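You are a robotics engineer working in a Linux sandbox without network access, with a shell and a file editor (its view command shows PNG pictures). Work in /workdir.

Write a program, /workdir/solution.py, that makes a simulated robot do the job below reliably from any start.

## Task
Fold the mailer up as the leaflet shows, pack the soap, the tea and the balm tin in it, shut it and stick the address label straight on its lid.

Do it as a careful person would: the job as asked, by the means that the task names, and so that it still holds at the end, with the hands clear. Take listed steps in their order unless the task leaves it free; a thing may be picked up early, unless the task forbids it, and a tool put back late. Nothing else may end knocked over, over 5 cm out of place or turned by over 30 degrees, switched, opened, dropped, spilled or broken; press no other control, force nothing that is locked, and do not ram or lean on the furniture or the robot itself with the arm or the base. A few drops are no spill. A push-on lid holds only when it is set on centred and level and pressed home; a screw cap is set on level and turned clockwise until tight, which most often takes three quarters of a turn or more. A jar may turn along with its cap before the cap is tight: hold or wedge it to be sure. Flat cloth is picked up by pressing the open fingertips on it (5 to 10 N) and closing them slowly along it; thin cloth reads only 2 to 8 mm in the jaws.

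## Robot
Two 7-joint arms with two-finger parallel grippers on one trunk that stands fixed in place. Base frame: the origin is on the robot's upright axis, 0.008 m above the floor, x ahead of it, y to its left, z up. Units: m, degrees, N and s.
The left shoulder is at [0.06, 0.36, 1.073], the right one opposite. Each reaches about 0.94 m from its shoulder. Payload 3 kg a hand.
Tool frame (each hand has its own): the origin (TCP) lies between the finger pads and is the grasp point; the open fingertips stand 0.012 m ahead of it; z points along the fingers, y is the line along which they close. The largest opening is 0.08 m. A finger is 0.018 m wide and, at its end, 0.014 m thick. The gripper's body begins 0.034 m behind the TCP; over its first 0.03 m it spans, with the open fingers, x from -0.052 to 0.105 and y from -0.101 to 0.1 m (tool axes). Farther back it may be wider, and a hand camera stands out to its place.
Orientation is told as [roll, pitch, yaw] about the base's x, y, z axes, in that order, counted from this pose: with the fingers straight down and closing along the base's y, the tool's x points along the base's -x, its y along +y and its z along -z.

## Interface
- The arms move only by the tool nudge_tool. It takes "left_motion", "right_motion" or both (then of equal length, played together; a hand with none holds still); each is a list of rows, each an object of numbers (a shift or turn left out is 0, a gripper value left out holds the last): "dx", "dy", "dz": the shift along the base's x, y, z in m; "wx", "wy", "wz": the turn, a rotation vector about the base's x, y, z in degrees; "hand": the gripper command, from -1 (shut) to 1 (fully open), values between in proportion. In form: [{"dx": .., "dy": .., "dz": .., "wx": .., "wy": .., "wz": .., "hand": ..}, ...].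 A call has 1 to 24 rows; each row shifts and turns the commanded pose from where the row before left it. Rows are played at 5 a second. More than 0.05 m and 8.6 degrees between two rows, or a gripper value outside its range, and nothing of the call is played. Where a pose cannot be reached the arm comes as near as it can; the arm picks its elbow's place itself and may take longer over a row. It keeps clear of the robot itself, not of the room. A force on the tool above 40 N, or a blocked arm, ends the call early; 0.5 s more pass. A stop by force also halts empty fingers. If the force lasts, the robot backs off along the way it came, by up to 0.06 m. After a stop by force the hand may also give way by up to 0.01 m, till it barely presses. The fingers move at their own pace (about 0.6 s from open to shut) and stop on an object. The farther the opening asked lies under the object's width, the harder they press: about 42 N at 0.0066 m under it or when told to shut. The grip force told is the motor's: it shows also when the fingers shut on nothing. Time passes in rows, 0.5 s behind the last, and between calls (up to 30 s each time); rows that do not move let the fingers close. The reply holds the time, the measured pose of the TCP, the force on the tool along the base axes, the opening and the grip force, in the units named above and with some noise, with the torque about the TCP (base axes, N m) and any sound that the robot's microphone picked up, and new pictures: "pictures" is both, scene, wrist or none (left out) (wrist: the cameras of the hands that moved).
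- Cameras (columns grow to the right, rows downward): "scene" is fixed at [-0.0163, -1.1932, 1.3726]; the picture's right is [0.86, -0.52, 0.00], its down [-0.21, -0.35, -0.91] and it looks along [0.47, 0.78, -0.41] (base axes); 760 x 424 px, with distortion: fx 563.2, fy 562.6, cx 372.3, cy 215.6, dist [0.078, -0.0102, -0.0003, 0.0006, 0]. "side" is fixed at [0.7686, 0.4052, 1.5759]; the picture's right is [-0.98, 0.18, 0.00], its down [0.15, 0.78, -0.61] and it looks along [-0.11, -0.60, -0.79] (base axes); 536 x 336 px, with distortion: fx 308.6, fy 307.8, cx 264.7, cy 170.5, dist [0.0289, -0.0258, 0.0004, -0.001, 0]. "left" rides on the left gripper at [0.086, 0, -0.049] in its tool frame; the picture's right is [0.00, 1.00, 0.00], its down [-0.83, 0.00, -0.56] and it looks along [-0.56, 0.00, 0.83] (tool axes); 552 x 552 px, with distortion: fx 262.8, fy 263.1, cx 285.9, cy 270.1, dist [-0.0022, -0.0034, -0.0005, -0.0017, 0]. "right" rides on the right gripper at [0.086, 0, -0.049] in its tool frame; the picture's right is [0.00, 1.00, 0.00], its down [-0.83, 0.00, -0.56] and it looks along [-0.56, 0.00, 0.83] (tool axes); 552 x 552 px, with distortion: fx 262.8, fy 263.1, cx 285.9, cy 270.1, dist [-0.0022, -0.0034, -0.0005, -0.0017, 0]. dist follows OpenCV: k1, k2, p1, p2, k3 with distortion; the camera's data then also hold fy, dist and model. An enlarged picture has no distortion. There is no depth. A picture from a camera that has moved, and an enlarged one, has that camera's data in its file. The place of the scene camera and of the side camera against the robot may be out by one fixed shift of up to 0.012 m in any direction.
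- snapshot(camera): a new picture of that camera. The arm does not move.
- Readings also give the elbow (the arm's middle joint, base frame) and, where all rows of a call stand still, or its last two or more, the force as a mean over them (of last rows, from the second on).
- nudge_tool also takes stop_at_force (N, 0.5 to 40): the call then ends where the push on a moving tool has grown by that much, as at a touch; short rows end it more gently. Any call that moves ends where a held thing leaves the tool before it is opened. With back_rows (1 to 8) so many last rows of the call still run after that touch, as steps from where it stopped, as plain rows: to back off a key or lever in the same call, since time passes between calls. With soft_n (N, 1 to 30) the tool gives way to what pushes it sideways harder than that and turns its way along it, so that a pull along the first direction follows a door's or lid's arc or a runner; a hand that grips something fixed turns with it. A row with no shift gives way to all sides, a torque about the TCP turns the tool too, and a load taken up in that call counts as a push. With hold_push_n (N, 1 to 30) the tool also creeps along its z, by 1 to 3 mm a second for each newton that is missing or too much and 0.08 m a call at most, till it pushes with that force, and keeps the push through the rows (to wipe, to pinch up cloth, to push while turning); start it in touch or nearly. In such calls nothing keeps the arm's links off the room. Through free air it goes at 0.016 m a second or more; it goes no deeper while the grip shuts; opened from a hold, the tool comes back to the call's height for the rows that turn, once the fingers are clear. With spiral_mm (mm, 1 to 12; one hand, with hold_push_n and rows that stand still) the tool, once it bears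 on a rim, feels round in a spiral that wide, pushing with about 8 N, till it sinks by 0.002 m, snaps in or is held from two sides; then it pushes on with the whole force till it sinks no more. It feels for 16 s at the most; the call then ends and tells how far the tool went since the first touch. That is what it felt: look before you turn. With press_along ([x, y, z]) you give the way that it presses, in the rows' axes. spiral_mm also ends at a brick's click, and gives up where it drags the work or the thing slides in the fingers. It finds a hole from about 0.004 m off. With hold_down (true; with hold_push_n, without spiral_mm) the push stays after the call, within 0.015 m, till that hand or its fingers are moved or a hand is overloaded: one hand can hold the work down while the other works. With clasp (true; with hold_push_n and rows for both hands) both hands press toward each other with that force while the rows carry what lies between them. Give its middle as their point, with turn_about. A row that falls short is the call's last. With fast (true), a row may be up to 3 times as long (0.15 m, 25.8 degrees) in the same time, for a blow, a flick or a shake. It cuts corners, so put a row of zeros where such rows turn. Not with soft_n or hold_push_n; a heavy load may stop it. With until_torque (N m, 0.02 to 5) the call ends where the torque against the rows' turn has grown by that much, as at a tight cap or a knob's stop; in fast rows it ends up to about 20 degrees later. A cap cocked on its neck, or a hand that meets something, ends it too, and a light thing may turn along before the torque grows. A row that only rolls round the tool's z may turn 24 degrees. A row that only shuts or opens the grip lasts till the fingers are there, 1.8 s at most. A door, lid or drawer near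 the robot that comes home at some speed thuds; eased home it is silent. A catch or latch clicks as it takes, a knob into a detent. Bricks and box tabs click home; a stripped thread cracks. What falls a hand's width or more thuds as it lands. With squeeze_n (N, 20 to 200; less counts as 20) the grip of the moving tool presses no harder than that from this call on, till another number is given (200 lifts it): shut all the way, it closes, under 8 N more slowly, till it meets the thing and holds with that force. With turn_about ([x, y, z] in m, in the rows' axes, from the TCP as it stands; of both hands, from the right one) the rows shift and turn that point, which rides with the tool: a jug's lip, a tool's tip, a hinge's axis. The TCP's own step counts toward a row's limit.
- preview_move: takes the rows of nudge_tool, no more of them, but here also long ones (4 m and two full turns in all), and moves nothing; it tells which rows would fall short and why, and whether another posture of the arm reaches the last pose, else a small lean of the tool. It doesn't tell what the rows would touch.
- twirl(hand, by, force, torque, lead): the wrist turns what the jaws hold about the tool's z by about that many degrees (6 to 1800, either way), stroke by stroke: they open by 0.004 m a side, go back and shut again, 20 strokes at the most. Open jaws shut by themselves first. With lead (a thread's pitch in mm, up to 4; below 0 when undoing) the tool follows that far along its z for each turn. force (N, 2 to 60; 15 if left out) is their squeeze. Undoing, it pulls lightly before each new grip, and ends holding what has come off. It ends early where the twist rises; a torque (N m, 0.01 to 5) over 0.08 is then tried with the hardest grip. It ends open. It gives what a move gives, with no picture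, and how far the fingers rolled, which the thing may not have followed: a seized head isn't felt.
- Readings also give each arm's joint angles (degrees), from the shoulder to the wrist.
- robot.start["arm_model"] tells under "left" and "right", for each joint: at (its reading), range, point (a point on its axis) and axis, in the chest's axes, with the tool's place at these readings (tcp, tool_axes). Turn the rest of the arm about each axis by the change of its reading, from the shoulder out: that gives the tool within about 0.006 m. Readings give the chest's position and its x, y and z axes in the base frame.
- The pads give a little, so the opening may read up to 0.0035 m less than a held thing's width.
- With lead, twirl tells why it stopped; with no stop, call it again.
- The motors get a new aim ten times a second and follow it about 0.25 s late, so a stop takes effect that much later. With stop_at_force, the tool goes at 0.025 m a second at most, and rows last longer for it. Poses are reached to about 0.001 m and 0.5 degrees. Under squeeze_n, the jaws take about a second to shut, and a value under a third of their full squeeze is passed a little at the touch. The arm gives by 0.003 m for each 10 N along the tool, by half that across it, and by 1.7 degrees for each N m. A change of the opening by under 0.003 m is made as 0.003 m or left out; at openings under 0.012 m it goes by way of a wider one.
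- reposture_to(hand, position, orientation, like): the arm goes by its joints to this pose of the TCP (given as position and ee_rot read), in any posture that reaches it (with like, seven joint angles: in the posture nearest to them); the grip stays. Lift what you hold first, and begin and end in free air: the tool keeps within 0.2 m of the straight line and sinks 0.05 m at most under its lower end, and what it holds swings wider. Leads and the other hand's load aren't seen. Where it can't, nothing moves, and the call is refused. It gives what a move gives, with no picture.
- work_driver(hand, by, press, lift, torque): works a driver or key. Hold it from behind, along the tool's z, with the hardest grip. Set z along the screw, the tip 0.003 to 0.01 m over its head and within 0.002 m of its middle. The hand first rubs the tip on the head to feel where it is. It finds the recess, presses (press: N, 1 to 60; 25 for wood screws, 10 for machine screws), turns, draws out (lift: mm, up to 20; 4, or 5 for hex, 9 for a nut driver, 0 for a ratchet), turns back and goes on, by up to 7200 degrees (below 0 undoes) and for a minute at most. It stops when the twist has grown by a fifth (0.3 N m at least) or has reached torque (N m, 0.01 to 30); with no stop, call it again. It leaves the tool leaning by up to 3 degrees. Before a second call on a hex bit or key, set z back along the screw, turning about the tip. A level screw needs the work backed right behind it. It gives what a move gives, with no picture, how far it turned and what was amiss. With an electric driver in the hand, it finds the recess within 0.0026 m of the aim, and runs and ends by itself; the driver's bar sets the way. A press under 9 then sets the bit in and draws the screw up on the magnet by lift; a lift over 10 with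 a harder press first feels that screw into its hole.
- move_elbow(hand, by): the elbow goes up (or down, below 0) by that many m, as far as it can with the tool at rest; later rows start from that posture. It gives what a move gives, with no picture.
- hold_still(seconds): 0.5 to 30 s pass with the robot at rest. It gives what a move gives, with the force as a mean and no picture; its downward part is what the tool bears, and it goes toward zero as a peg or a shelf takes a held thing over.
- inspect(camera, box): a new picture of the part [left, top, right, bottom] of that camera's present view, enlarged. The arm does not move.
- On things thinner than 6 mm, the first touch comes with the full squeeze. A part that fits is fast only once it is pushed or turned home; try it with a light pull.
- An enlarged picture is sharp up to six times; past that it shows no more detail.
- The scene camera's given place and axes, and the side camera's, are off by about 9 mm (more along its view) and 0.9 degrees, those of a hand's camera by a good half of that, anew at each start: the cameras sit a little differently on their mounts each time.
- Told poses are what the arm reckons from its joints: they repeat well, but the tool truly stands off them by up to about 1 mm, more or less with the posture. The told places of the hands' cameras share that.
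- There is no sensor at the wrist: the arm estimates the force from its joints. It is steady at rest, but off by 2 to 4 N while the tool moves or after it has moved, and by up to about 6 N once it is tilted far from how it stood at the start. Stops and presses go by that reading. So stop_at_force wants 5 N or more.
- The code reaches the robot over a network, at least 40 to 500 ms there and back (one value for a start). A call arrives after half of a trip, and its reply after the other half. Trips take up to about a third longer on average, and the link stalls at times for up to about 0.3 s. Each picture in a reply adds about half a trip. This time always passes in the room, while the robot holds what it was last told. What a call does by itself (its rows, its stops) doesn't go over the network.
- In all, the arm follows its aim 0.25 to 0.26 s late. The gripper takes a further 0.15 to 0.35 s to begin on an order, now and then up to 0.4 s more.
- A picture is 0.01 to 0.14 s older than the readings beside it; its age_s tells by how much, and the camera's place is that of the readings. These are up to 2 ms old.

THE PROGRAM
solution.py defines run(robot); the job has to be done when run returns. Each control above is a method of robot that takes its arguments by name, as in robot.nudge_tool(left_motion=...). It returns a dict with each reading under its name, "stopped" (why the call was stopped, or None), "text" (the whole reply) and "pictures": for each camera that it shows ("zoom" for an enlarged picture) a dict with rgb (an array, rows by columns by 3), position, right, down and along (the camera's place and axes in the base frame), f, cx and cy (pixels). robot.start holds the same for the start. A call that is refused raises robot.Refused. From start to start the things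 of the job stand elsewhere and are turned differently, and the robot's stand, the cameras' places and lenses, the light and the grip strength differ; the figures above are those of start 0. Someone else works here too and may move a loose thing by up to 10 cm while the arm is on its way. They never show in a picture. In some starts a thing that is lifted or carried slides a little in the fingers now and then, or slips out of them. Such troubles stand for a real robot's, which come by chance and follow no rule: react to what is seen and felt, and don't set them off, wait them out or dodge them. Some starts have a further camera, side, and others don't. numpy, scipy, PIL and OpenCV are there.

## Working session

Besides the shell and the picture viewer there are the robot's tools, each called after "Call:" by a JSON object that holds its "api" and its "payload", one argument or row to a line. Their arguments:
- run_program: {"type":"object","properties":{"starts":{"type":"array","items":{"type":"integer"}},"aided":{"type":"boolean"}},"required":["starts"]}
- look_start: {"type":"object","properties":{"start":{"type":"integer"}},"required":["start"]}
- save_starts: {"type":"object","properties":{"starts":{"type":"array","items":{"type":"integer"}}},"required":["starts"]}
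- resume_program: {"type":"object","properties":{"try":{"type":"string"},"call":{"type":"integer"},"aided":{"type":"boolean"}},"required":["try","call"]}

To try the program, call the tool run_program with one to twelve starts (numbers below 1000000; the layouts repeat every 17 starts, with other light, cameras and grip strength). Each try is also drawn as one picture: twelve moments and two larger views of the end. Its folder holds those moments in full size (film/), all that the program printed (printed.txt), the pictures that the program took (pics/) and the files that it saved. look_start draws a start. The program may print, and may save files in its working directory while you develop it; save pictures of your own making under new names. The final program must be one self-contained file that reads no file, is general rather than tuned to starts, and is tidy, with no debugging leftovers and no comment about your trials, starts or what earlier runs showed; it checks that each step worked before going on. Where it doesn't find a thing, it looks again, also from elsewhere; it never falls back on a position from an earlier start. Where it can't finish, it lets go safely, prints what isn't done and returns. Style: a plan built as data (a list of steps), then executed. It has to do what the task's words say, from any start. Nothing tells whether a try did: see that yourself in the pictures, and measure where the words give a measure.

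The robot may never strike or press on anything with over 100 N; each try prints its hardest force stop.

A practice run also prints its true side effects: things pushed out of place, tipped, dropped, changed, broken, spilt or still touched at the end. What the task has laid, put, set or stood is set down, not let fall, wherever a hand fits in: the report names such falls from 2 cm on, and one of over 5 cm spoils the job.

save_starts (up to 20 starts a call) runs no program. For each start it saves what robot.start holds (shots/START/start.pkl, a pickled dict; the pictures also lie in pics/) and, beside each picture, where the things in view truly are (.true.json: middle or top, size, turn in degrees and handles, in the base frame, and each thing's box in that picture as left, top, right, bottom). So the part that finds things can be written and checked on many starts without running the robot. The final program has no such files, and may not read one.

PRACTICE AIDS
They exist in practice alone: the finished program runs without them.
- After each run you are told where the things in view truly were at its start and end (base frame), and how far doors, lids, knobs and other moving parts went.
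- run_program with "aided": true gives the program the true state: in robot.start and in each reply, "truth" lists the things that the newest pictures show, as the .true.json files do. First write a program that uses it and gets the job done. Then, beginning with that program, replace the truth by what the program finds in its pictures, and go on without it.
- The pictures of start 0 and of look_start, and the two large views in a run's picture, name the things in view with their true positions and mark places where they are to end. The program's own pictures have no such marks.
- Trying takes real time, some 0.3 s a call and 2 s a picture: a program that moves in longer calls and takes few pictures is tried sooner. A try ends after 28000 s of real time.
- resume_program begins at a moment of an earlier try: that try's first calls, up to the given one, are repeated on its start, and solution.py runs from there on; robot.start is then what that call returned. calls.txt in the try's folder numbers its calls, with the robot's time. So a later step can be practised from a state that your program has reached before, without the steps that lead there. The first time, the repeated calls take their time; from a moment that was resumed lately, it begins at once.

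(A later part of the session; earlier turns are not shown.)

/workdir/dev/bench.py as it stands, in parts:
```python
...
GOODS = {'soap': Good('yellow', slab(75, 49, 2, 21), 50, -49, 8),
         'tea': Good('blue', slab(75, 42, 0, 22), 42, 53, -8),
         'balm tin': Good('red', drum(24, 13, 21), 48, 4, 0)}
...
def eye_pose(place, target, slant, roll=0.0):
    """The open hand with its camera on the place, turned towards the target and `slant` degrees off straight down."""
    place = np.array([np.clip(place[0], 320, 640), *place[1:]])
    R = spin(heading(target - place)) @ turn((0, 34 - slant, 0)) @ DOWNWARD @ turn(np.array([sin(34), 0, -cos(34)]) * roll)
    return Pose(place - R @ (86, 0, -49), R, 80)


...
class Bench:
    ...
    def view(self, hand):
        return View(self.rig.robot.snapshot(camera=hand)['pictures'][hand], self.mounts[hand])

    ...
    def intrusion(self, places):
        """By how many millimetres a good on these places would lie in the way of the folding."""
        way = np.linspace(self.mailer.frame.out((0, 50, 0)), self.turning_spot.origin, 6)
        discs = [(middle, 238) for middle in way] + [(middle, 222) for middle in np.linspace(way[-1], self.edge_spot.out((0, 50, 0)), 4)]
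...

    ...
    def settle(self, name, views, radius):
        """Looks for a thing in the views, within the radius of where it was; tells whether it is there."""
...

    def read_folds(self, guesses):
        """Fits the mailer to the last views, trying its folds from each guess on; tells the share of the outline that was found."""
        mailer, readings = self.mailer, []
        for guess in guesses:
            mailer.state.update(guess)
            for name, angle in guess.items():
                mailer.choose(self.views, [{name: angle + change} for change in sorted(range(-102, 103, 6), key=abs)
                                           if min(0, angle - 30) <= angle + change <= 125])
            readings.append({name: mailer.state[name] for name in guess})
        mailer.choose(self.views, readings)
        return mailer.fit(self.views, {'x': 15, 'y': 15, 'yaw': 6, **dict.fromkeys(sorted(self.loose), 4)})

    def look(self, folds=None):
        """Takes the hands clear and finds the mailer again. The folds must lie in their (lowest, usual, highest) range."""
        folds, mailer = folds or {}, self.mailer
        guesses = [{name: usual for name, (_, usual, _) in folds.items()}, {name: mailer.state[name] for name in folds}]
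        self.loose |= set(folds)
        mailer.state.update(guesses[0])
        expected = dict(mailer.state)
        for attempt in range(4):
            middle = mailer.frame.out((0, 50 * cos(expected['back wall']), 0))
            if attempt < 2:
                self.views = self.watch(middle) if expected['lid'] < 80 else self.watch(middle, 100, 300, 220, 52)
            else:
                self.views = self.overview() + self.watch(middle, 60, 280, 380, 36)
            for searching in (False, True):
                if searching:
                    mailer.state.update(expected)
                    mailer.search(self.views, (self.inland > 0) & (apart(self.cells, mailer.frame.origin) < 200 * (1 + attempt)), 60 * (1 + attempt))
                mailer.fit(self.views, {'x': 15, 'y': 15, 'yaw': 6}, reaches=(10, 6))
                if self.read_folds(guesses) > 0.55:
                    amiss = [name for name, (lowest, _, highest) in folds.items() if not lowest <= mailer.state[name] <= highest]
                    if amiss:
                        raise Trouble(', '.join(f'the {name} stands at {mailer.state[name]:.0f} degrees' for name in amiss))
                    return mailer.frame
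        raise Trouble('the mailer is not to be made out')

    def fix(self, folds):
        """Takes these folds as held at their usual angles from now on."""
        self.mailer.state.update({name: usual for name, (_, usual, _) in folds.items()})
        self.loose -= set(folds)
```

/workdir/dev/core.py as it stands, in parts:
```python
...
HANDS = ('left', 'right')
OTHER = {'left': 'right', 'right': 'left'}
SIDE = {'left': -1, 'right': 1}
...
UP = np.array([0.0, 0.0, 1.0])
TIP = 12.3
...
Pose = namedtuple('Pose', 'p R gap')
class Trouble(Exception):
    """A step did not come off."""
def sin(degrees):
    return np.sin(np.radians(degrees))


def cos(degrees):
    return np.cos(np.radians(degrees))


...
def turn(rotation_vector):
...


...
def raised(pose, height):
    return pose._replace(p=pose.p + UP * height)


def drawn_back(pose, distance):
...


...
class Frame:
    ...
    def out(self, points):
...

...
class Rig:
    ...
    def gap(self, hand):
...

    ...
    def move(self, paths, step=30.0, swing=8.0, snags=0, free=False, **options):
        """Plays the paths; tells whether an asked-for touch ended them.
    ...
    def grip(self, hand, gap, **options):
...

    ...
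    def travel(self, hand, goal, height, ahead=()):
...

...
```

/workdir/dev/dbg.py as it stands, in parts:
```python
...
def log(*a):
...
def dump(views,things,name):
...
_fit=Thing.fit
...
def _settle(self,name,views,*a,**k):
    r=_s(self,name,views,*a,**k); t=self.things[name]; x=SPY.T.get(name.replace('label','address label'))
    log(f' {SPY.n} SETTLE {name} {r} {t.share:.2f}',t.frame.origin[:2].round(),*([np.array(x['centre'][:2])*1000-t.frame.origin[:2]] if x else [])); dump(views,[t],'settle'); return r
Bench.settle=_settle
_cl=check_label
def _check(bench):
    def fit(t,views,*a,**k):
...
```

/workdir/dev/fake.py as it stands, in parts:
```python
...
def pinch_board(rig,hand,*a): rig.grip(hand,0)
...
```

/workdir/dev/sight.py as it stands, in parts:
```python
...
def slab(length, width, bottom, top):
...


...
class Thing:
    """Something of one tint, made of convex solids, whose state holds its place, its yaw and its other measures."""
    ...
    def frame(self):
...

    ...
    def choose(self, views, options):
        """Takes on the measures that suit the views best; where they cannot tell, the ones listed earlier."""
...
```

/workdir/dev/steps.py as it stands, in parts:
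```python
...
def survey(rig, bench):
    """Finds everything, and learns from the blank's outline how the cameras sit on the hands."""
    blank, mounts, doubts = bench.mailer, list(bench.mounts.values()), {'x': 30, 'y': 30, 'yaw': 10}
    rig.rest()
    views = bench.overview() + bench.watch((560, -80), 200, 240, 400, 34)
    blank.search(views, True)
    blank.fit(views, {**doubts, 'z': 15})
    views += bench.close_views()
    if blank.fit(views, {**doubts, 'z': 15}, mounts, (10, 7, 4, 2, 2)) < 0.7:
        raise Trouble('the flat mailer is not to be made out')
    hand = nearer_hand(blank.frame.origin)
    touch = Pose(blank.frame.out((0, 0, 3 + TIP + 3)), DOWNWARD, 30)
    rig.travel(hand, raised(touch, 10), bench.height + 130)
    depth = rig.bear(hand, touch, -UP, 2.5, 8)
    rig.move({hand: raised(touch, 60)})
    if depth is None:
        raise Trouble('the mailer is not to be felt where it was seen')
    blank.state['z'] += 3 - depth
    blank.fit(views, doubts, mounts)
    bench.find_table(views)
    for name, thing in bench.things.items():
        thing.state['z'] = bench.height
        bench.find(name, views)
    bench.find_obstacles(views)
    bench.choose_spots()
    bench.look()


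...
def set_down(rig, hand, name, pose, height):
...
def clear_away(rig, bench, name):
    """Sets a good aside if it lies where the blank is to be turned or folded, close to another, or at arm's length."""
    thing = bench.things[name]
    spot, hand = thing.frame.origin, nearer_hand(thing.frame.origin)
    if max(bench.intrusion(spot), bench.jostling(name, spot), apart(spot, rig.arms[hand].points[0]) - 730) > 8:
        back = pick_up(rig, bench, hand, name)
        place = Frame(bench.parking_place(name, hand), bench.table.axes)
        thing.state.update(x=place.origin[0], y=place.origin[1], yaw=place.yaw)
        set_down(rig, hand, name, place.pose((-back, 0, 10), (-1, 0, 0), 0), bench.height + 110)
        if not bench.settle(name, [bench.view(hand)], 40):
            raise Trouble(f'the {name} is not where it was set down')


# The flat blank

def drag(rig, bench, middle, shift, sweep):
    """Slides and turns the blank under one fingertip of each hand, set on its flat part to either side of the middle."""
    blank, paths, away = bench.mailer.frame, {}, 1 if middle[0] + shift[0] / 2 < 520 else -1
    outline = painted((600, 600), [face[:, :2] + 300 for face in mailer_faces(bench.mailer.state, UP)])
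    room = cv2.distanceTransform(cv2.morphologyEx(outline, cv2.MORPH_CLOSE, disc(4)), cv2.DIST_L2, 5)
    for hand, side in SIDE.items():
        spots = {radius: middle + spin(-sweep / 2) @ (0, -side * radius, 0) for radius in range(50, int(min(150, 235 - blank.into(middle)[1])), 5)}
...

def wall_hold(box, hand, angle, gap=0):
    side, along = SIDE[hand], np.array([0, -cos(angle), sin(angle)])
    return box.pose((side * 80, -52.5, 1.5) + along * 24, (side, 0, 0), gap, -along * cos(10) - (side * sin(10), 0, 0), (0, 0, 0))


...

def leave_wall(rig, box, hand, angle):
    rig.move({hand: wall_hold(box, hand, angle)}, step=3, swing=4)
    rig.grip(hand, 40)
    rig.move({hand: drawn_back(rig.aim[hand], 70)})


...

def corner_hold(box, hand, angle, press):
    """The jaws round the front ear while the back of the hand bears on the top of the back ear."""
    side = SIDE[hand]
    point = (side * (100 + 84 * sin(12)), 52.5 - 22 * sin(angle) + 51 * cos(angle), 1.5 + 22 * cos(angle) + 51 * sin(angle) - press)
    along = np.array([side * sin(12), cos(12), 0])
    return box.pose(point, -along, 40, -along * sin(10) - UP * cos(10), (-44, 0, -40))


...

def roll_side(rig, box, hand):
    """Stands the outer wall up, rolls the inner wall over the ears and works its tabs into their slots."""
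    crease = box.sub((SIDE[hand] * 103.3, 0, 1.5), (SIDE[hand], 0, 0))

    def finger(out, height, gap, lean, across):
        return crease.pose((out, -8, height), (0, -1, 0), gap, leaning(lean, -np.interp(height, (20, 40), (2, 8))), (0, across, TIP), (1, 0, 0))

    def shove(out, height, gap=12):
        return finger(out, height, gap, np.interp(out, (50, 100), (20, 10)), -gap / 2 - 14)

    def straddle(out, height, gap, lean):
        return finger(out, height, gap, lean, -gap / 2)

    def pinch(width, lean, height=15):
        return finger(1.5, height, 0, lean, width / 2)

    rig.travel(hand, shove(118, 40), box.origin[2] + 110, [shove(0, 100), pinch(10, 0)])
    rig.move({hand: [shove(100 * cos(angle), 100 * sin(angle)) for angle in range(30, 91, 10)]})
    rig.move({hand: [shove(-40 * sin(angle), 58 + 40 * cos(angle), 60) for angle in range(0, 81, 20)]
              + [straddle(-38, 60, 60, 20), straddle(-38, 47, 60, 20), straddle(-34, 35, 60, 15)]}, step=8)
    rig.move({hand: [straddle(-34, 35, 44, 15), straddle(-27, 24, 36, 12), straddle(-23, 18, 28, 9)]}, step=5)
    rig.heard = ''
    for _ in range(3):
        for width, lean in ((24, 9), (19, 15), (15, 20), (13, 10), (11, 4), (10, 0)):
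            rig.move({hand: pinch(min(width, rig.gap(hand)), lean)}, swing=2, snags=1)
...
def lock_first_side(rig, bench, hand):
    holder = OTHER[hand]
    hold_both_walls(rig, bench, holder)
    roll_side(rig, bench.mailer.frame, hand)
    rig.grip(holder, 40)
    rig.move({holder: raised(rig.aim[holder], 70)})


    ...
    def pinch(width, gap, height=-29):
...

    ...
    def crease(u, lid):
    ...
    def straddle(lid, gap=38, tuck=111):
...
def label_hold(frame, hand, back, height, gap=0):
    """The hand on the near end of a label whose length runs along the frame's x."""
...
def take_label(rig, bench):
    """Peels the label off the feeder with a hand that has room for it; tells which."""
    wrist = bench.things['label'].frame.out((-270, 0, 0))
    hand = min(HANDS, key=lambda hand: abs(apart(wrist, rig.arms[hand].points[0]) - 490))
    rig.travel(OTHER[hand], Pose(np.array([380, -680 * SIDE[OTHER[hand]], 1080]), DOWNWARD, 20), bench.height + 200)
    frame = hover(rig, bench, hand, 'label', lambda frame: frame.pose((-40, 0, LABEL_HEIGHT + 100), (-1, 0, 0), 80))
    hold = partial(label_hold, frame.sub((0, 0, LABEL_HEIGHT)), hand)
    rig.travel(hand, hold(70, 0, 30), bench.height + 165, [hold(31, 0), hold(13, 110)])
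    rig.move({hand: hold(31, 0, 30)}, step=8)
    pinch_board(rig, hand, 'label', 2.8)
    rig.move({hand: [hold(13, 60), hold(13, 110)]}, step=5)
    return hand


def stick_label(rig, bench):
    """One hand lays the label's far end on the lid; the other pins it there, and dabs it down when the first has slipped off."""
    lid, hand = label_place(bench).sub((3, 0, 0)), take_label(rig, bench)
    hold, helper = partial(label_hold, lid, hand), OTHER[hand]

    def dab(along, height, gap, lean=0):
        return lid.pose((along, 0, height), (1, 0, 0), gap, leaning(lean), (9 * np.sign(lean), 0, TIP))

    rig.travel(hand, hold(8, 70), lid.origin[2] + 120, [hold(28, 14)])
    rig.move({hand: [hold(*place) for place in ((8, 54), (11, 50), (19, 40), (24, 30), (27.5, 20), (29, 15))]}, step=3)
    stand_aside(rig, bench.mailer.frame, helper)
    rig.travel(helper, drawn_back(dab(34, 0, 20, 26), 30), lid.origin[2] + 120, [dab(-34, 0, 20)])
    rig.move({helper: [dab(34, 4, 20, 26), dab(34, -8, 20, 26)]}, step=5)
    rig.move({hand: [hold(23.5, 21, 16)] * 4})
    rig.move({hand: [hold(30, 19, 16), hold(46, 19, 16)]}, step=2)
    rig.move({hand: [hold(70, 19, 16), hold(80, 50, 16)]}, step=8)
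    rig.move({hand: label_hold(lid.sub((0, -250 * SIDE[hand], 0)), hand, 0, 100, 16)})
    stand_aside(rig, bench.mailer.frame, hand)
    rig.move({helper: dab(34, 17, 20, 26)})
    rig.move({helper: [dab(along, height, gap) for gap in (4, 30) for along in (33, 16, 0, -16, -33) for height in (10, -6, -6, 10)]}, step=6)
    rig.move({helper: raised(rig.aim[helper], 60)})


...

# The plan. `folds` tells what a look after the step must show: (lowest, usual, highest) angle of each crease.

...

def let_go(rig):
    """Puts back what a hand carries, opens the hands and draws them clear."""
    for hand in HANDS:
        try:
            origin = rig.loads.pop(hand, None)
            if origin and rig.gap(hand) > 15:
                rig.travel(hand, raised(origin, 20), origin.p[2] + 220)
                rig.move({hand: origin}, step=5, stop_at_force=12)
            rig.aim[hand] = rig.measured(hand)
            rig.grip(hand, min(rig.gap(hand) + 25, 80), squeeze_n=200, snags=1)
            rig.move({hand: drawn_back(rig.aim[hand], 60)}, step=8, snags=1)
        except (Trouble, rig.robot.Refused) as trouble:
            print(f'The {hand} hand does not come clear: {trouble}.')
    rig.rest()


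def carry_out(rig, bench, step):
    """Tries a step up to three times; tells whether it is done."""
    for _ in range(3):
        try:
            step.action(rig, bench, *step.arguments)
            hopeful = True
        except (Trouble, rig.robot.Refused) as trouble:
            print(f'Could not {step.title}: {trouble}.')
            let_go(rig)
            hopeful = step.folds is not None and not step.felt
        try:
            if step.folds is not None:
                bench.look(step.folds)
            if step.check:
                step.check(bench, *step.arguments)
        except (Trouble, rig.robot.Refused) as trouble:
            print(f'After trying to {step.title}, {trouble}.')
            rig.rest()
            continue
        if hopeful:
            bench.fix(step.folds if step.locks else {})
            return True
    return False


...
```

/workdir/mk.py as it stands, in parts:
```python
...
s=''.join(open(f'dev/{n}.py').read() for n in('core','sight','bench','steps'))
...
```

```bash
cd /workdir && cat > tools/ed.py <<'EOF'
def sub(f,*pairs):
    p=f'/workdir/dev/{f}.py'; s=open(p).read()
    for a,b in zip(pairs[::2],pairs[1::2]):
        assert s.count(a)==1,(s.count(a),a); s=s.replace(a,b)
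    open(p,'w').write(s)
def swap(f,start,end,new):
    p=f'/workdir/dev/{f}.py'; s=open(p).read(); i=s.index(start); j=s.index(end,i+1); open(p,'w').write(s[:i]+new+s[j:])
EOF
python - <<'EOF'
exec(open('/workdir/tools/ed.py').read())
swap('steps','def wall_hold(','def leave_wall(','''def wall_hold(box, hand, angle, gap=0, u=80):
    """The jaws on the front wall; the farther from its middle, the more the hand leans outward."""
    side, along, lean = SIDE[hand], np.array([0, -cos(angle), sin(angle)]), (u - 50) / 3
    return box.pose((side * u, -52.5, 1.5) + along * 24, (side, 0, 0), gap, -along * cos(lean) - (side * sin(lean), 0, 0), (0, 0, 0))


def take_wall(rig, bench, hand, u=80):
    angle = np.clip(bench.mailer.state['front wall'] + 8, 76, 86)
    hold = wall_hold(bench.mailer.frame, hand, angle, 40, u)
    rig.travel(hand, drawn_back(hold, 55), bench.height + 130)
    rig.move({hand: hold}, step=10)
    pinch_board(rig, hand, 'front wall')
    return angle


def brace_wall(rig, box, hand, angle, u=80):
    rig.move({hand: raised(wall_hold(box, hand, angle, u=u), -6)}, step=3, swing=4)


''')
swap('steps','def corner_hold(','def roll_side(','''def corner_hold(box, hand, angle, press, splay=7.5):
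    """The jaws round the front ear while the back of the hand bears on the top of the back ear."""
    side = SIDE[hand]
    point = (side * (100 + 83 * sin(splay)), 52.5 - 22 * sin(angle) + 51 * cos(angle), 1.5 + 22 * cos(angle) + 51 * sin(angle) - press)
    along = np.array([side * sin(splay), cos(splay), 0])
    return box.pose(point, -along, 40, -along * sin(14) - UP * cos(14), (-47, 0, -42))


def hold_both_walls(rig, bench, hand):
    """Leaves one hand holding the front and the back wall upright."""
    box, helper, angle = bench.mailer.frame, OTHER[hand], bench.mailer.state['back wall']
    take_wall(rig, bench, helper, 50)
    brace_wall(rig, box, helper, 90, 50)
    rig.travel(hand, corner_hold(box, hand, angle, -12), bench.height + 100)
    rig.move({hand: [*(corner_hold(box, hand, step, 4) for step in np.linspace(angle, 90, 5)), corner_hold(box, hand, 90, 5, 11)]}, step=4, swing=2)
    pinch_board(rig, hand, 'front ear')
    rig.grip(helper, 30)
    rig.move({helper: drawn_back(rig.aim[helper], 70)})


''')
swap('steps',"    rig.travel(hand, shove(118, 40)","    rig.grip(hand, 40)\n    rig.move({hand: [finger(18",'''    if state[f'{hand} inner wall'] < 30:
        rig.travel(hand, shove(118, 40), bench.height + 110, [shove(0, 100), pinch(10, 0)])
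        rig.move({hand: [shove(100 * cos(angle), 100 * sin(angle)) for angle in range(30, 91, 10)]})
        rig.move({hand: [shove(-40 * sin(angle), 58 + 40 * cos(angle), 60) for angle in range(0, 81, 20)]
                  + [straddle(-38, 60, 60, 20), straddle(-38, 47, 60, 20), straddle(-34, 35, 60, 15)]}, step=8)
    else:
        angle = state[f'{hand} outer wall']
        round_curl = finger(55 * cos(angle) + 6, 55 * sin(angle) - 12, 80, 20, 40)
        rig.travel(hand, drawn_back(round_curl, 50), bench.height + 110, [pinch(10, 0)])
        rig.move({hand: [round_curl, finger(1.5, 45, 60, 20, 30), *[finger(1.5, 45, 44, 20, 22)] * 4, straddle(-34, 35, 44, 15)]}, step=8)
    state.update({f'{hand} outer wall': 52, f'{hand} wall top': 32, f'{hand} inner wall': 70})
    rig.move({hand: [straddle(-34, 35, 44, 15), straddle(-27, 24, 36, 12), straddle(-23, 18, 28, 9)]}, step=5)
    rig.heard = ''
    for _ in range(5):
        for width, lean in ((24, 9), (19, 15), (15, 20), (13, 10), (11, 4), (10, 0)):
            rig.move({hand: pinch(min(width, rig.gap(hand)), lean)}, swing=2, snags=1)
            if rig.gap(hand) > width + 8:
                raise Trouble('an ear bars the inner wall')
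        for height in (10, 6, 15):
            if rig.heard.count('click') < 2:
                rig.move({hand: pinch(10, 0, height)}, step=2, snags=1)
        if rig.heard.count('click') >= 2:
            break
''')
sub('steps','def roll_side(rig, box, hand):','def roll_side(rig, bench, hand):',
'''works its tabs into their slots."""
''','''works its tabs into their slots."""
    box, state = bench.mailer.frame, bench.mailer.state
''',
'roll_side(rig, bench.mailer.frame, hand)','roll_side(rig, bench, hand)','    roll_side(rig, box, hand)','    roll_side(rig, bench, hand)',
'''        thing.state.update(x=place.origin[0], y=place.origin[1], yaw=place.yaw)
        set_down(rig, hand, name, place.pose((-back, 0, 10), (-1, 0, 0), 0), bench.height + 110)
''','''        set_down(rig, hand, name, place.pose((-back, 0, 10), (-1, 0, 0), 0), bench.height + 110)
        thing.state.update(x=place.origin[0], y=place.origin[1], yaw=place.yaw)
''',
'''is not where it was set down')
''','''is not where it was set down')


def keep_clear(rig, bench):
    """Sets aside any good that the last look shows to have been moved into the way."""
    for name in GOODS:
        spot = bench.things[name].frame.origin
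        if bench.settle(name, bench.views, 120) and bench.intrusion(bench.things[name].frame.origin) > bench.intrusion(spot) + 15:
            clear_away(rig, bench, name)
            bench.look()
''',
'blank.frame.out((0, 0, 3 + TIP + 3))','blank.frame.out((0, 25, 3 + TIP + 3))',
'''    rig.travel(hand, hold(70, 0, 30), bench.height + 165, [hold(31, 0), hold(13, 110)])
    rig.move({hand: hold(31, 0, 30)}, step=8)
    pinch_board(rig, hand, 'label', 2.8)
''','''    rig.travel(hand, hold(70, 2, 30), bench.height + 165, [hold(31, 4), hold(13, 110)])
    rig.move({hand: hold(31, 4, 30)}, step=8)
    rig.grip(hand, 0)
''',
'''def stick_label(rig, bench):
''','''def sight_label(rig, bench, hand):
    """Tells how the label is shifted and turned in the tool's axes, as the other hand sees it."""
    pose, helper, sheet = rig.aim[hand], OTHER[hand], slab(60, 0, TIP, 74)[2:6]

    def free_part(state, _):
        return [(sheet @ turn((state['droop'], state['skew'], 0)).T + (state['aside'], 0, state['ahead'])) @ pose.R.T]

    label = Thing('white', free_part, 0, **dict(zip('xyz', pose.p)), aside=0.0, ahead=0.0, skew=0.0, droop=0.0)
    middle = drawn_back(pose, -45).p
    rig.travel(helper, eye_pose(middle + (40, -SIDE[helper] * 210, 210), middle, 42), bench.height + 200)
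    if label.fit([bench.view(helper)], {'aside': 5, 'ahead': 5, 'skew': 6, 'droop': 3}, reaches=(14, 10, 7, 4, 2)) < 0.45:
        raise Trouble('the label does not show in the hand')
    return np.array([label.state['aside'], 0, label.state['ahead']]), turn((0, label.state['skew'], 0))


def stick_label(rig, bench):
''',
'''    hold, helper = partial(label_hold, lid, hand), OTHER[hand]

''','''    rig.travel(hand, label_hold(lid, hand, 8, 70), lid.origin[2] + 120, [label_hold(lid, hand, 28, 14)])
    helper, (shift, skew) = OTHER[hand], sight_label(rig, bench, hand)

    def hold(*place):
        pose = label_hold(lid, hand, *place)
        return Pose(pose.p - pose.R @ skew.T @ shift, pose.R @ skew.T, pose.gap)

''',
'''    rig.travel(hand, hold(8, 70), lid.origin[2] + 120, [hold(28, 14)])
''','')
swap('steps','# The plan.','def let_go','''# The plan. `folds` tells what a look after the step must show: the (lowest, usual) angle of each crease.
# A step that `locks` leaves them at rest for good; one that is `felt` counts only if it ran without trouble;
# one that `sweeps` the table needs the goods out of its way.

Step = namedtuple('Step', 'title action arguments folds locks felt sweeps check', defaults=((), None, False, False, False, None))
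Folding = partial(Step, sweeps=True)


def ears_in(hand):
    return {f'{hand} front ear': (60, 90), f'{hand} back ear': (60, 86)}


def side_bent(hand):
    return {f'{hand} outer wall': (18, 32)}


def side_locked(hand):
    return {f'{hand} outer wall': (80, 90), f'{hand} wall top': (60, 81), f'{hand} inner wall': (75, 99),
            'front wall': (75, 89), 'back wall': (75, 89), 'base': (-6, 0), **ears_in(hand)}


PLAN = [
    Step('find the things', survey),
    *(Step(f'move the {name} out of the way', clear_away, (name,)) for name in GOODS),
    Step("slide the blank over the table's edge", slide_over_edge),
    Folding('break the back crease', rock_blank, (), {'back wall': (5, 13), 'lid': (-10, 0)}),
    Folding('slide the blank back', slide_inland),
    Folding('fold the front wall up', fold_front, (), {'front wall': (55, 70)}),
    Folding('fold the back wall up', fold_back, (), {'back wall': (55, 68), 'lid': (-35, -15), 'base': (-6, 0)}),
    Folding('turn the front wall to the robot', turn_tray, (), {}, felt=True),
    *(Folding(f'fold the {hand} ears in', fold_ears, (hand,), ears_in(hand), felt=True) for hand in HANDS),
    Folding('bend the right side up', lift_side, ('right',), side_bent('right')),
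    Folding('lock the right side', lock_first_side, ('right',), side_locked('right'), locks=True),
    Folding('bend the left side up', lift_side, ('left',), side_bent('left')),
    Folding('lock the left side', lock_second_side, ('left',), side_locked('left'), locks=True),
    *(Step(f'pack the {name}', pack, (name,), {}, check=check_packed) for name in GOODS),
    *(Step(f'fold the {hand} wing', fold_wing, (hand,), {f'{hand} wing': (78, 95)}) for hand in HANDS),
    Step('fold the tuck flap', fold_tuck, ('left',), {'lid': (5, 20), 'tuck flap': (45, 62)}),
    Step('shut the lid', shut_lid, (), {'lid': (84, 92), 'tuck flap': (60, 88)}, locks=True),
    Step('stick the label on', stick_label, (), {'lid': (84, 92)}, check=check_label),
]


''')
sub('steps','''        try:
            step.action(rig''','''        try:
            if step.sweeps:
                keep_clear(rig, bench)
            step.action(rig''')
swap('bench','    def read_folds','        expected = dict','''    def read_folds(self, folds, guesses):
        """Fits the mailer to the last views, trying its folds from each guess on; tells the share of the outline that was found."""
        mailer, readings = self.mailer, []
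        for guess in guesses:
            mailer.state.update(guess)
            for name, (lowest, usual) in folds.items():
                mailer.choose(self.views, [{name: guess[name] + change} for change in sorted(range(-102, 103, 6), key=abs)
                                           if not change or min(0, lowest) <= guess[name] + change <= usual + 18])
            readings.append({name: mailer.state[name] for name in folds})
        mailer.choose(self.views, readings)
        return mailer.fit(self.views, {'x': 15, 'y': 15, 'yaw': 6, **dict.fromkeys(sorted(self.loose), 4)})

    def look(self, folds=None):
        """Takes the hands clear and finds the mailer again. Each of the folds must stand at its lowest angle or more."""
        folds, mailer = folds or {}, self.mailer
        guesses = [{name: usual for name, (_, usual) in folds.items()}, {name: mailer.state[name] for name in folds}]
        self.loose |= set(folds)
        mailer.state.update(guesses[0])
''')
sub('bench','self.read_folds(guesses)','self.read_folds(folds, guesses)','[name for name, (lowest, _, highest) in folds.items() if not lowest <= mailer.state[name] <= highest]','[name for name, (lowest, _) in folds.items() if mailer.state[name] < lowest]','(_, usual, _) in folds.items()})','(_, usual) in folds.items()})')
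sub('dbg','_cl=check_label\n','''_sl=sight_label
def sight_label(rig,bench,hand):
    def fit(t,views,*a,**k):
        r=_fit(t,views,*a,**k); x=SPY.T.get('address label'); log(' HELD LABEL',round(r,2),{k:round(t.state[k],1) for k in('aside','ahead','skew','droop')},(np.array(x['centre'])*1000-rig.aim[hand].p)@rig.aim[hand].R if x else ''); dump(views,[t],'held'); return r
    Thing.fit=fit
    try: return _sl(rig,bench,hand)
    finally: Thing.fit=_f
_cl=check_label
''',
"    log(f' {SPY.n} SETTLE {name} {r}","    if a==(120,) and (not r or x and np.linalg.norm(np.array(x['centre'][:2])*1000-t.frame.origin[:2])<8): return r\n    log(f' {SPY.n} SETTLE {name} {r}")
EOF
./mk.py; python dev/fake.py 13 14 093_start25 093_start20 093_start17; python dev/fake.py 23 24 093_start17 093_start23 092_start19
```

```text
Traceback (most recent call last):
  File "/workdir/dev/fake.py", line 78, in <module>
    for run in sys.argv[3:]: play(run,int(sys.argv[1]),int(sys.argv[2]))
                             ~~~~^^^^^^^^^^^^^^^^^^^^^^^^^^^^^^^^^^^^^^^
  File "/workdir/dev/fake.py", line 68, in play
    b.mailer.state.update({n:u for n,(_,u,_) in (st.folds or {}).items()})
                                     ^^^^^^^
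ValueError: not enough values to unpack (expected 3, got 2)
Traceback (most recent call last):
  File "/workdir/dev/fake.py", line 78, in <module>
    for run in sys.argv[3:]: play(run,int(sys.argv[1]),int(sys.argv[2]))
                             ~~~~^^^^^^^^^^^^^^^^^^^^^^^^^^^^^^^^^^^^^^^
  File "/workdir/dev/fake.py", line 68, in play
    b.mailer.state.update({n:u for n,(_,u,_) in (st.folds or {}).items()})
                                     ^^^^^^^
ValueError: not enough values to unpack (expected 3, got 2)
```

```bash
cd /workdir && sed -i 's/(_,u,_)/(_,u)/' dev/fake.py && sed -n 52,78p dev/fake.py | cut -c1-240
```

```text
    b.watch(m) if b.mailer.state['lid']<80 else b.watch(m,100,300,220,52); return b.mailer.frame
Bench.look=_look; Bench.view=lambda b,h:None; Bench.settle=lambda *a:True
_d=drag
def _drag(rig,b,m,shift,sweep):
    _d(rig,b,m,shift,sweep); y=wrap(b.mailer.state['yaw']+.8*sweep); p=m+shift-spin(y)@b.mailer.frame.into(m); b.mailer.state.update(x=p[0],y=p[1],yaw=y)
drag=_drag
def press_on(rig,hand,pose,force): rig.move({hand:pose})
def pinch_board(rig,hand,*a): rig.grip(hand,0)
def check_held(*a): pass
def play(run,first=1,last=99,edit=None,every=False,quiet=False):
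    r=FakeRobot(int(run.split('start')[1])); rig=Rig(r); b=load_bench(run,1); b.rig=rig; b.choose_spots()
    if edit: edit(b)
    rig.rest()
    for i,st in enumerate(PLAN[:last]):
        r.step=i
        if i<first:
            b.mailer.state.update({n:u for n,(_,u) in (st.folds or {}).items()})
            for k,sp in((4,b.edge_spot),(6,b.flat_spot),(9,b.box_spot)):
                if i==k: b.mailer.state.update(x=sp.origin[0],y=sp.origin[1],yaw=sp.yaw)
            if i==first-1: b.look(); r.log=[]
            continue
        st.action(rig,b,*st.arguments)
        if st.folds is not None: b.look(st.folds)
    if not quiet: print(run,'edge',round(b.table.origin[0]),round(b.table.yaw),'flat',b.flat_spot.origin[:2],'box',b.box_spot.origin[:2],'swings',r.el); r.report(every)
    return r,b
if __name__=='__main__' and len(sys.argv)>2:
    for run in sys.argv[3:]: play(run,int(sys.argv[1]),int(sys.argv[2]))
```

```bash
cd /workdir && sed -i 's/^_d=drag$/Thing.fit=lambda *a,**k:1\n_d=drag/' dev/fake.py && python dev/fake.py 13 14 093_start25 093_start20 093_start17; python dev/fake.py 23 24 093_start17 093_start23 092_start19; cat dev/geo.py | cut -c1-250
```

```text
093_start25 edge 433 -6 flat [504. -72.] box [560.   0.] swings 4
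  13 roll_side:r           q6 43 q4 140 lim2 20 el 62..71 hands 3
093_start20 edge 306 7 flat [488. -68.] box [540.  60.] swings 9
  13 roll_side:r           q6 42 q4 131 lim2 20 el 61..70 hands 3
093_start17 edge 478 0 flat [556. -68.] box [564.   0.] swings 9
  13 roll_side:r           q6 45 q4 135 lim2 18 el 65..73 hands 3
093_start17 edge 478 0 flat [556. -68.] box [564.   0.] swings 10
093_start23 edge 418 4 flat [504. -72.] box [560.   0.] swings 10
092_start19 edge 305 1 flat [508.  12.] box [568. 104.] swings 13
def hand_cloud(gap):
    def prism(z0,z1,b0,b1,st=4):
        out=[]
        n=max(2,int(abs(z1-z0)/st)+1)
        for i,t in enumerate(np.linspace(0,1,n)):
            b=np.array(b0)*(1-t)+np.array(b1)*t
            X,Y=np.meshgrid(np.linspace(b[0],b[1],max(2,int(abs(b[1]-b[0])/st)+1)),np.linspace(b[2],b[3],max(2,int(abs(b[3]-b[2])/st)+1)))
            k=np.ones(X.shape,bool)
            if 0<i<n-1: k[1:-1,1:-1]=False
            out.append(np.c_[X[k],Y[k],np.full(k.sum(),z0+(z1-z0)*t)])
        return np.vstack(out)
    g=gap/2; a=np.radians(np.arange(0,360,8))
    return {'f+':prism(12.3,-34,(-9,9,g,g+14),(-10.5,10.5,g,g+26),2),'f-':prism(12.3,-34,(-9,9,-g,-g-14),(-10.5,10.5,-g,-g-26),2),
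      'body':np.vstack([prism(-34,-70,(-18,18,-101,101),(-30,30,-101,101),5),prism(-70,-100,(-30,30,-101,101),(-30,30,-101,95),5)]),'dark':prism(-47,-95,(-54,-32,-20,20),(-54,-32,-20,20)),'cam':prism(-48,-85,(72,108,-18,18),(72,108,-18,18)),
      'wrist':np.vstack([np.c_[45*np.cos(a),45*np.sin(a),a*0+z] for z in range(-100,-260,-8)]+[prism(-120,-160,(-30,30,-97,0),(-30,30,-97,0),6)])}
```

```bash
cd /workdir && sed -i "s/prism(-47,-95,(-54,-32,-20,20),(-54,-32,-20,20))/prism(-42,-95,(-52.3,-30,-16,16),(-52.3,-30,-16,16))/" dev/geo.py && ./mk.py 093_start25 13 16
```

```text
resume 093_start25 call 228
```

Call:
{"api": "resume_program", "payload": {
  "try": "093_start25",
  "call": 228,
  "aided": true
}}

```text
start 25: the program crashed; ended at 442 s after 0 calls; force stops 1, the hardest at 45 N; side effects: order soap was dropped, not set down; soap was let fall 5 cm into its place; picture: runs/096_start25/film.png
truly, at the start (base frame, m): mailer middle [0.625, -0.158, 0.744], turned -55.0 degrees; soap middle [0.538, 0.168, 0.753], turned -120.0 degrees; mailer inside top [0.629, -0.156, 0.745], turned -55.0 degrees; tea middle [0.708, 0.154, 0.753], turned -131.0 degrees; balm tin middle [0.601, -0.423, 0.753], turned -12.0 degrees; address label middle [0.783, -0.531, 0.817], turned -67.0 degrees; mailer left inner wall middle [0.514, -0.001, 0.744], turned to -0.0 degrees (shut 90.0, open 0.0); mailer left wall top middle [0.532, -0.026, 0.744], turned to -0.0 degrees (shut 90.0, open 0.0); mailer left back ear middle [0.619, -0.013, 0.744], turned to 0.0 degrees (shut 90.0, open 0.0); mailer left outer wall middle [0.55, -0.051, 0.744], turned to -0.0 degrees (shut 90.0, open 0.0); mailer left lid wing middle [0.691, 0.025, 0.744],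 turned to 0.0 degrees (shut 90.0, open 0.0); mailer left front ear middle [0.49, -0.103, 0.744], turned to -0.0 degrees (shut 90.0, open 0.0); mailer front wall middle [0.56, -0.204, 0.744], turned to 0.0 degrees (shut 90.0, open 0.0); mailer right front ear middle [0.632, -0.304, 0.744], turned to -0.0 degrees (shut 90.0, open 0.0); mailer back wall middle [0.691, -0.112, 0.744], turned to -0.0 degrees (shut 90.0, open 0.0); mailer lid middle [0.755, -0.067, 0.744], turned to -0.0 degrees (shut 90.0, open 0.0)
truly, at the end (base frame, m): mailer middle [0.562, 0.0, 0.744], turned -95.0 degrees; soap middle [0.464, 0.229, 0.753], turned -139.0 degrees; mailer inside top [0.566, 0.0, 0.745], turned -95.0 degrees; tea middle [0.771, 0.245, 0.753], turned -96.0 degrees; balm tin middle [0.601, -0.423, 0.753], turned -12.0 degrees; address label middle [0.783, -0.531, 0.817], turned -67.0 degrees; mailer right inner wall middle [0.546, -0.179, 0.789], turned to 0.1 degrees (shut 90.0, open 0.0); mailer right wall top middle [0.548, -0.153, 0.774], turned to -0.1 degrees (shut 90.0, open 0.0); mailer right lid wing middle [0.662, -0.121, 0.832], turned to -1.4 degrees (shut 90.0, open 0.0); mailer left front ear middle [0.53, 0.104, 0.776], turned to 89.1 degrees (shut 90.0, open 0.0); mailer right front ear middle [0.513, -0.096, 0.776], turned to 89.2 degrees (shut 90.0, open 0.0); mailer left lid wing middle [0.682, 0.102, 0.832], turned to -1.3 degrees (shut 90.0, open 0.0); mailer right back ear middle [0.596, -0.107, 0.777], turned to 79.7 degrees (shut 90.0, open 0.0); mailer right outer wall middle [0.551, -0.126, 0.758], turned to 30.7 degrees (shut 90.0, open 0.0); mailer left back ear middle [0.615, 0.1, 0.777], turned to 80.7 degrees (shut 90.0, open 0.0);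 mailer left inner wall middle [0.579, 0.192, 0.744], turned to -0.0 degrees (shut 90.0, open 0.0)
truly, parts that move: mailer left inner wall turns from 90 (shut) to 0 (open) degrees: -0 at the start, -0 to -0 on the way, -0 at the end; mailer left wall top turns from 90 (shut) to 0 (open) degrees: -0 at the start, -0 to -0 on the way, -0 at the end; mailer left back ear turns from 90 (shut) to 0 (open) degrees: 0 at the start, -9.7 to 147.3 on the way, 80.7 at the end; mailer left outer wall turns from 90 (shut) to 0 (open) degrees: -0 at the start, -0.2 to 0.4 on the way, 0.4 at the end; mailer left lid wing turns from 90 (shut) to 0 (open) degrees: 0 at the start, -1.3 to 0.2 on the way, -1.3 at the end; mailer left front ear turns from 90 (shut) to 0 (open) degrees: -0 at the start, -0.9 to 172 on the way, 89.1 at the end; mailer front wall turns from 90 (shut) to 0 (open) degrees: 0 at the start, 0 to 88.9 on the way, 68.5 at the end; mailer right front ear turns from 90 (shut) to 0 (open) degrees: -0 at the start, -0.9 to 171.3 on the way, 89.2 at the end
Traceback (most recent call last):
  File "solution.py", line 1589, in run
    SPY=Spy(robot,SAVED); PLAN=PLAN[FIRST:]; _r(SPY)
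                                             ~~^^^^^
  File "solution.py", line 1490, in run
    if not carry_out(rig, bench, step):
           ~~~~~~~~~^^^^^^^^^^^^^^^^^^
  File "solution.py", line 1583, in carry_out
    log(f'== {i} {step.title} (call {SPY.n})'); r=_c(rig,bench,step)
                                                  ~~^^^^^^^^^^^^^^^^
  File "solution.py", line 1464, in carry_out
    keep_clear(rig, bench)
    ~~~~~~~~~~^^^^^^^^^^^^
  File "solution.py", line 845, in keep_clear
    if bench.settle(name, bench.views, 120) and bench.intrusion(bench.things[name].frame.origin) > bench.intrusion(spot) + 15:
       ~~~~~~~~~~~~^^^^^^^^^^^^^^^^^^^^^^^^
  File "solution.py", line 1551, in _settle
    r=_s(self,name,views,*a,**k); t=self.things[name]; x=SPY.T.get(name.replace('label','address label'))
  File "solution.py", line 680, in settle
    found = thing.fit(views, {'x': 10, 'y': 10, 'yaw': 8}) > 0.45
            ~~~~~~~~~^^^^^^^^^^^^^^^^^^^^^^^^^^^^^^^^^^^^^
  File "solution.py", line 1540, in _f
    def _f(self,views,*a,**k): self.share=_fit(self,views,*a,**k); self.views=views; return self.share
                                          ~~~~^^^^^^^^^^^^^^^^^^^
  File "solution.py", line 527, in fit
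    miss = misses(values)
  File "solution.py", line 522, in misses
    return np.concatenate([((weights @ view.project(np.vstack(self.corners(view))) - spots) * normals).sum(axis=1) + values[0]
           ~~~~~~~~~~~~~~^^^^^^^^^^^^^^^^^^^^^^^^^^^^^^^^^^^^^^^^^^^^^^^^^^^^^^^^^^^^^^^^^^^^^^^^^^^^^^^^^^^^^^^^^^^^^^^^^^^^^
ValueError: need at least one array to concatenate
```

```bash
cd /workdir && head -32 runs/096_start25/log.txt | cut -c1-140 | sed 's/lock_first_side\///'; grep 'LOOK\|!!' runs/096_start25/log.txt | cut -c1-170; tools/exp.sh 093_start20 13@276 <<'EOF'
def exp(rig,bench):
    bench.mailer.state.update({'right outer wall': 52, 'right wall top': 32, 'right inner wall': 70})
    try: bench.look(side_locked('right'))
    except Trouble as t: log(t)
    lock_first_side(rig,bench,'right'); bench.look(side_locked('right'))
def keep_clear(*a): pass
EOF
```

```text
== 13 lock the right side (call 228)
resume 093_start20 call 276
```

Call:
{"api": "resume_program", "payload": {
  "try": "093_start20",
  "call": 276,
  "aided": true
}}

```text
start 20: the program ran to its end; ended at 750 s after 122 calls; force stops 1, the hardest at 49 N; side effects: none; picture: runs/097_start20/film.png
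truly, at the start (base frame, m): mailer middle [0.441, -0.097, 0.736], turned -113.0 degrees; soap middle [0.481, 0.225, 0.746], turned 98.0 degrees; mailer inside top [0.445, -0.099, 0.738], turned -113.0 degrees; tea middle [0.47, 0.327, 0.746], turned -155.0 degrees; balm tin middle [0.47, -0.493, 0.745], turned 102.0 degrees; address label middle [0.653, -0.361, 0.81], turned -67.0 degrees; mailer left inner wall middle [0.517, 0.079, 0.736], turned to 0.0 degrees (shut 90.0, open 0.0); mailer left wall top middle [0.505, 0.052, 0.736], turned to 0.0 degrees (shut 90.0, open 0.0); mailer left outer wall middle [0.493, 0.023, 0.736], turned to -0.0 degrees (shut 90.0, open 0.0); mailer left back ear middle [0.562, -0.015, 0.736], turned to 0.0 degrees (shut 90.0, open 0.0); label feeder middle [0.69, -0.345, 0.772], turned -67.0 degrees; leaflet middle [0.816, 0.218, 0.867], turned -75.0 degrees; mailer left front ear middle [0.417, 0.047, 0.736], turned to -0.0 degrees (shut 90.0, open 0.0); mailer left lid wing middle [0.632, -0.057, 0.736], turned to 0.0 degrees (shut 90.0, open 0.0); mailer right lid wing middle [0.543, -0.263, 0.736], turned to 0.0 degrees (shut 90.0, open 0.0); mailer right back ear middle [0.465, -0.241, 0.736], turned to 0.0 degrees (shut 90.0, open 0.0)
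truly, at the end (base frame, m): mailer middle [0.542, 0.077, 0.736], turned -81.0 degrees; soap middle [0.582, 0.336, 0.746], turned -173.0 degrees; mailer inside top [0.546, 0.077, 0.738], turned -81.0 degrees; tea middle [0.402, 0.396, 0.746], turned -83.0 degrees; balm tin middle [0.47, -0.493, 0.745], turned 102.0 degrees; address label middle [0.653, -0.361, 0.81], turned -67.0 degrees; mailer left lid wing middle [0.636, 0.205, 0.822], turned to -1.3 degrees (shut 90.0, open 0.0); mailer left front ear middle [0.485, 0.172, 0.769], turned to 82.2 degrees (shut 90.0, open 0.0); mailer left back ear middle [0.569, 0.191, 0.769], turned to 69.5 degrees (shut 90.0, open 0.0); mailer left inner wall middle [0.511, 0.266, 0.738], turned to 0.2 degrees (shut 90.0, open 0.0); mailer left wall top middle [0.516, 0.236, 0.737], turned to 0.4 degrees (shut 90.0, open 0.0); mailer left outer wall middle [0.521, 0.206, 0.737], turned to 0.8 degrees (shut 90.0, open 0.0); mailer tuck flap middle [0.704, 0.103, 0.876], turned to 1.2 degrees (shut 90.0, open 0.0); mailer lid middle [0.653, 0.095, 0.822], turned to -15.7 degrees (shut 90.0, open 0.0); label feeder middle [0.69, -0.345, 0.772], turned -67.0 degrees; mailer right inner wall middle [0.563, -0.056, 0.789], turned to 70.1 degrees (shut 90.0, open 0.0)
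truly, parts that move: mailer left inner wall turns from 90 (shut) to 0 (open) degrees: 0 at the start, 0 to 0.2 on the way, 0.2 at the end; mailer left wall top turns from 90 (shut) to 0 (open) degrees: 0 at the start, 0 to 0.4 on the way, 0.4 at the end; mailer left outer wall turns from 90 (shut) to 0 (open) degrees: -0 at the start, -0.1 to 2.2 on the way, 0.8 at the end; mailer left back ear turns from 90 (shut) to 0 (open) degrees: 0 at the start, -9.4 to 150.8 on the way, 69.5 at the end; mailer left front ear turns from 90 (shut) to 0 (open) degrees: -0 at the start, -1 to 168.3 on the way, 82.2 at the end; mailer left lid wing turns from 90 (shut) to 0 (open) degrees: 0 at the start, -1.4 to 0.1 on the way, -1.3 at the end; mailer right lid wing turns from 90 (shut) to 0 (open) degrees: 0 at the start, -1.5 to 0.3 on the way, -1.4 at the end; mailer right back ear turns from 90 (shut) to 0 (open) degrees: 0 at the start, -9.4 to 151 on the way, 80 at the end
Not done: lock the right side; bend the
```

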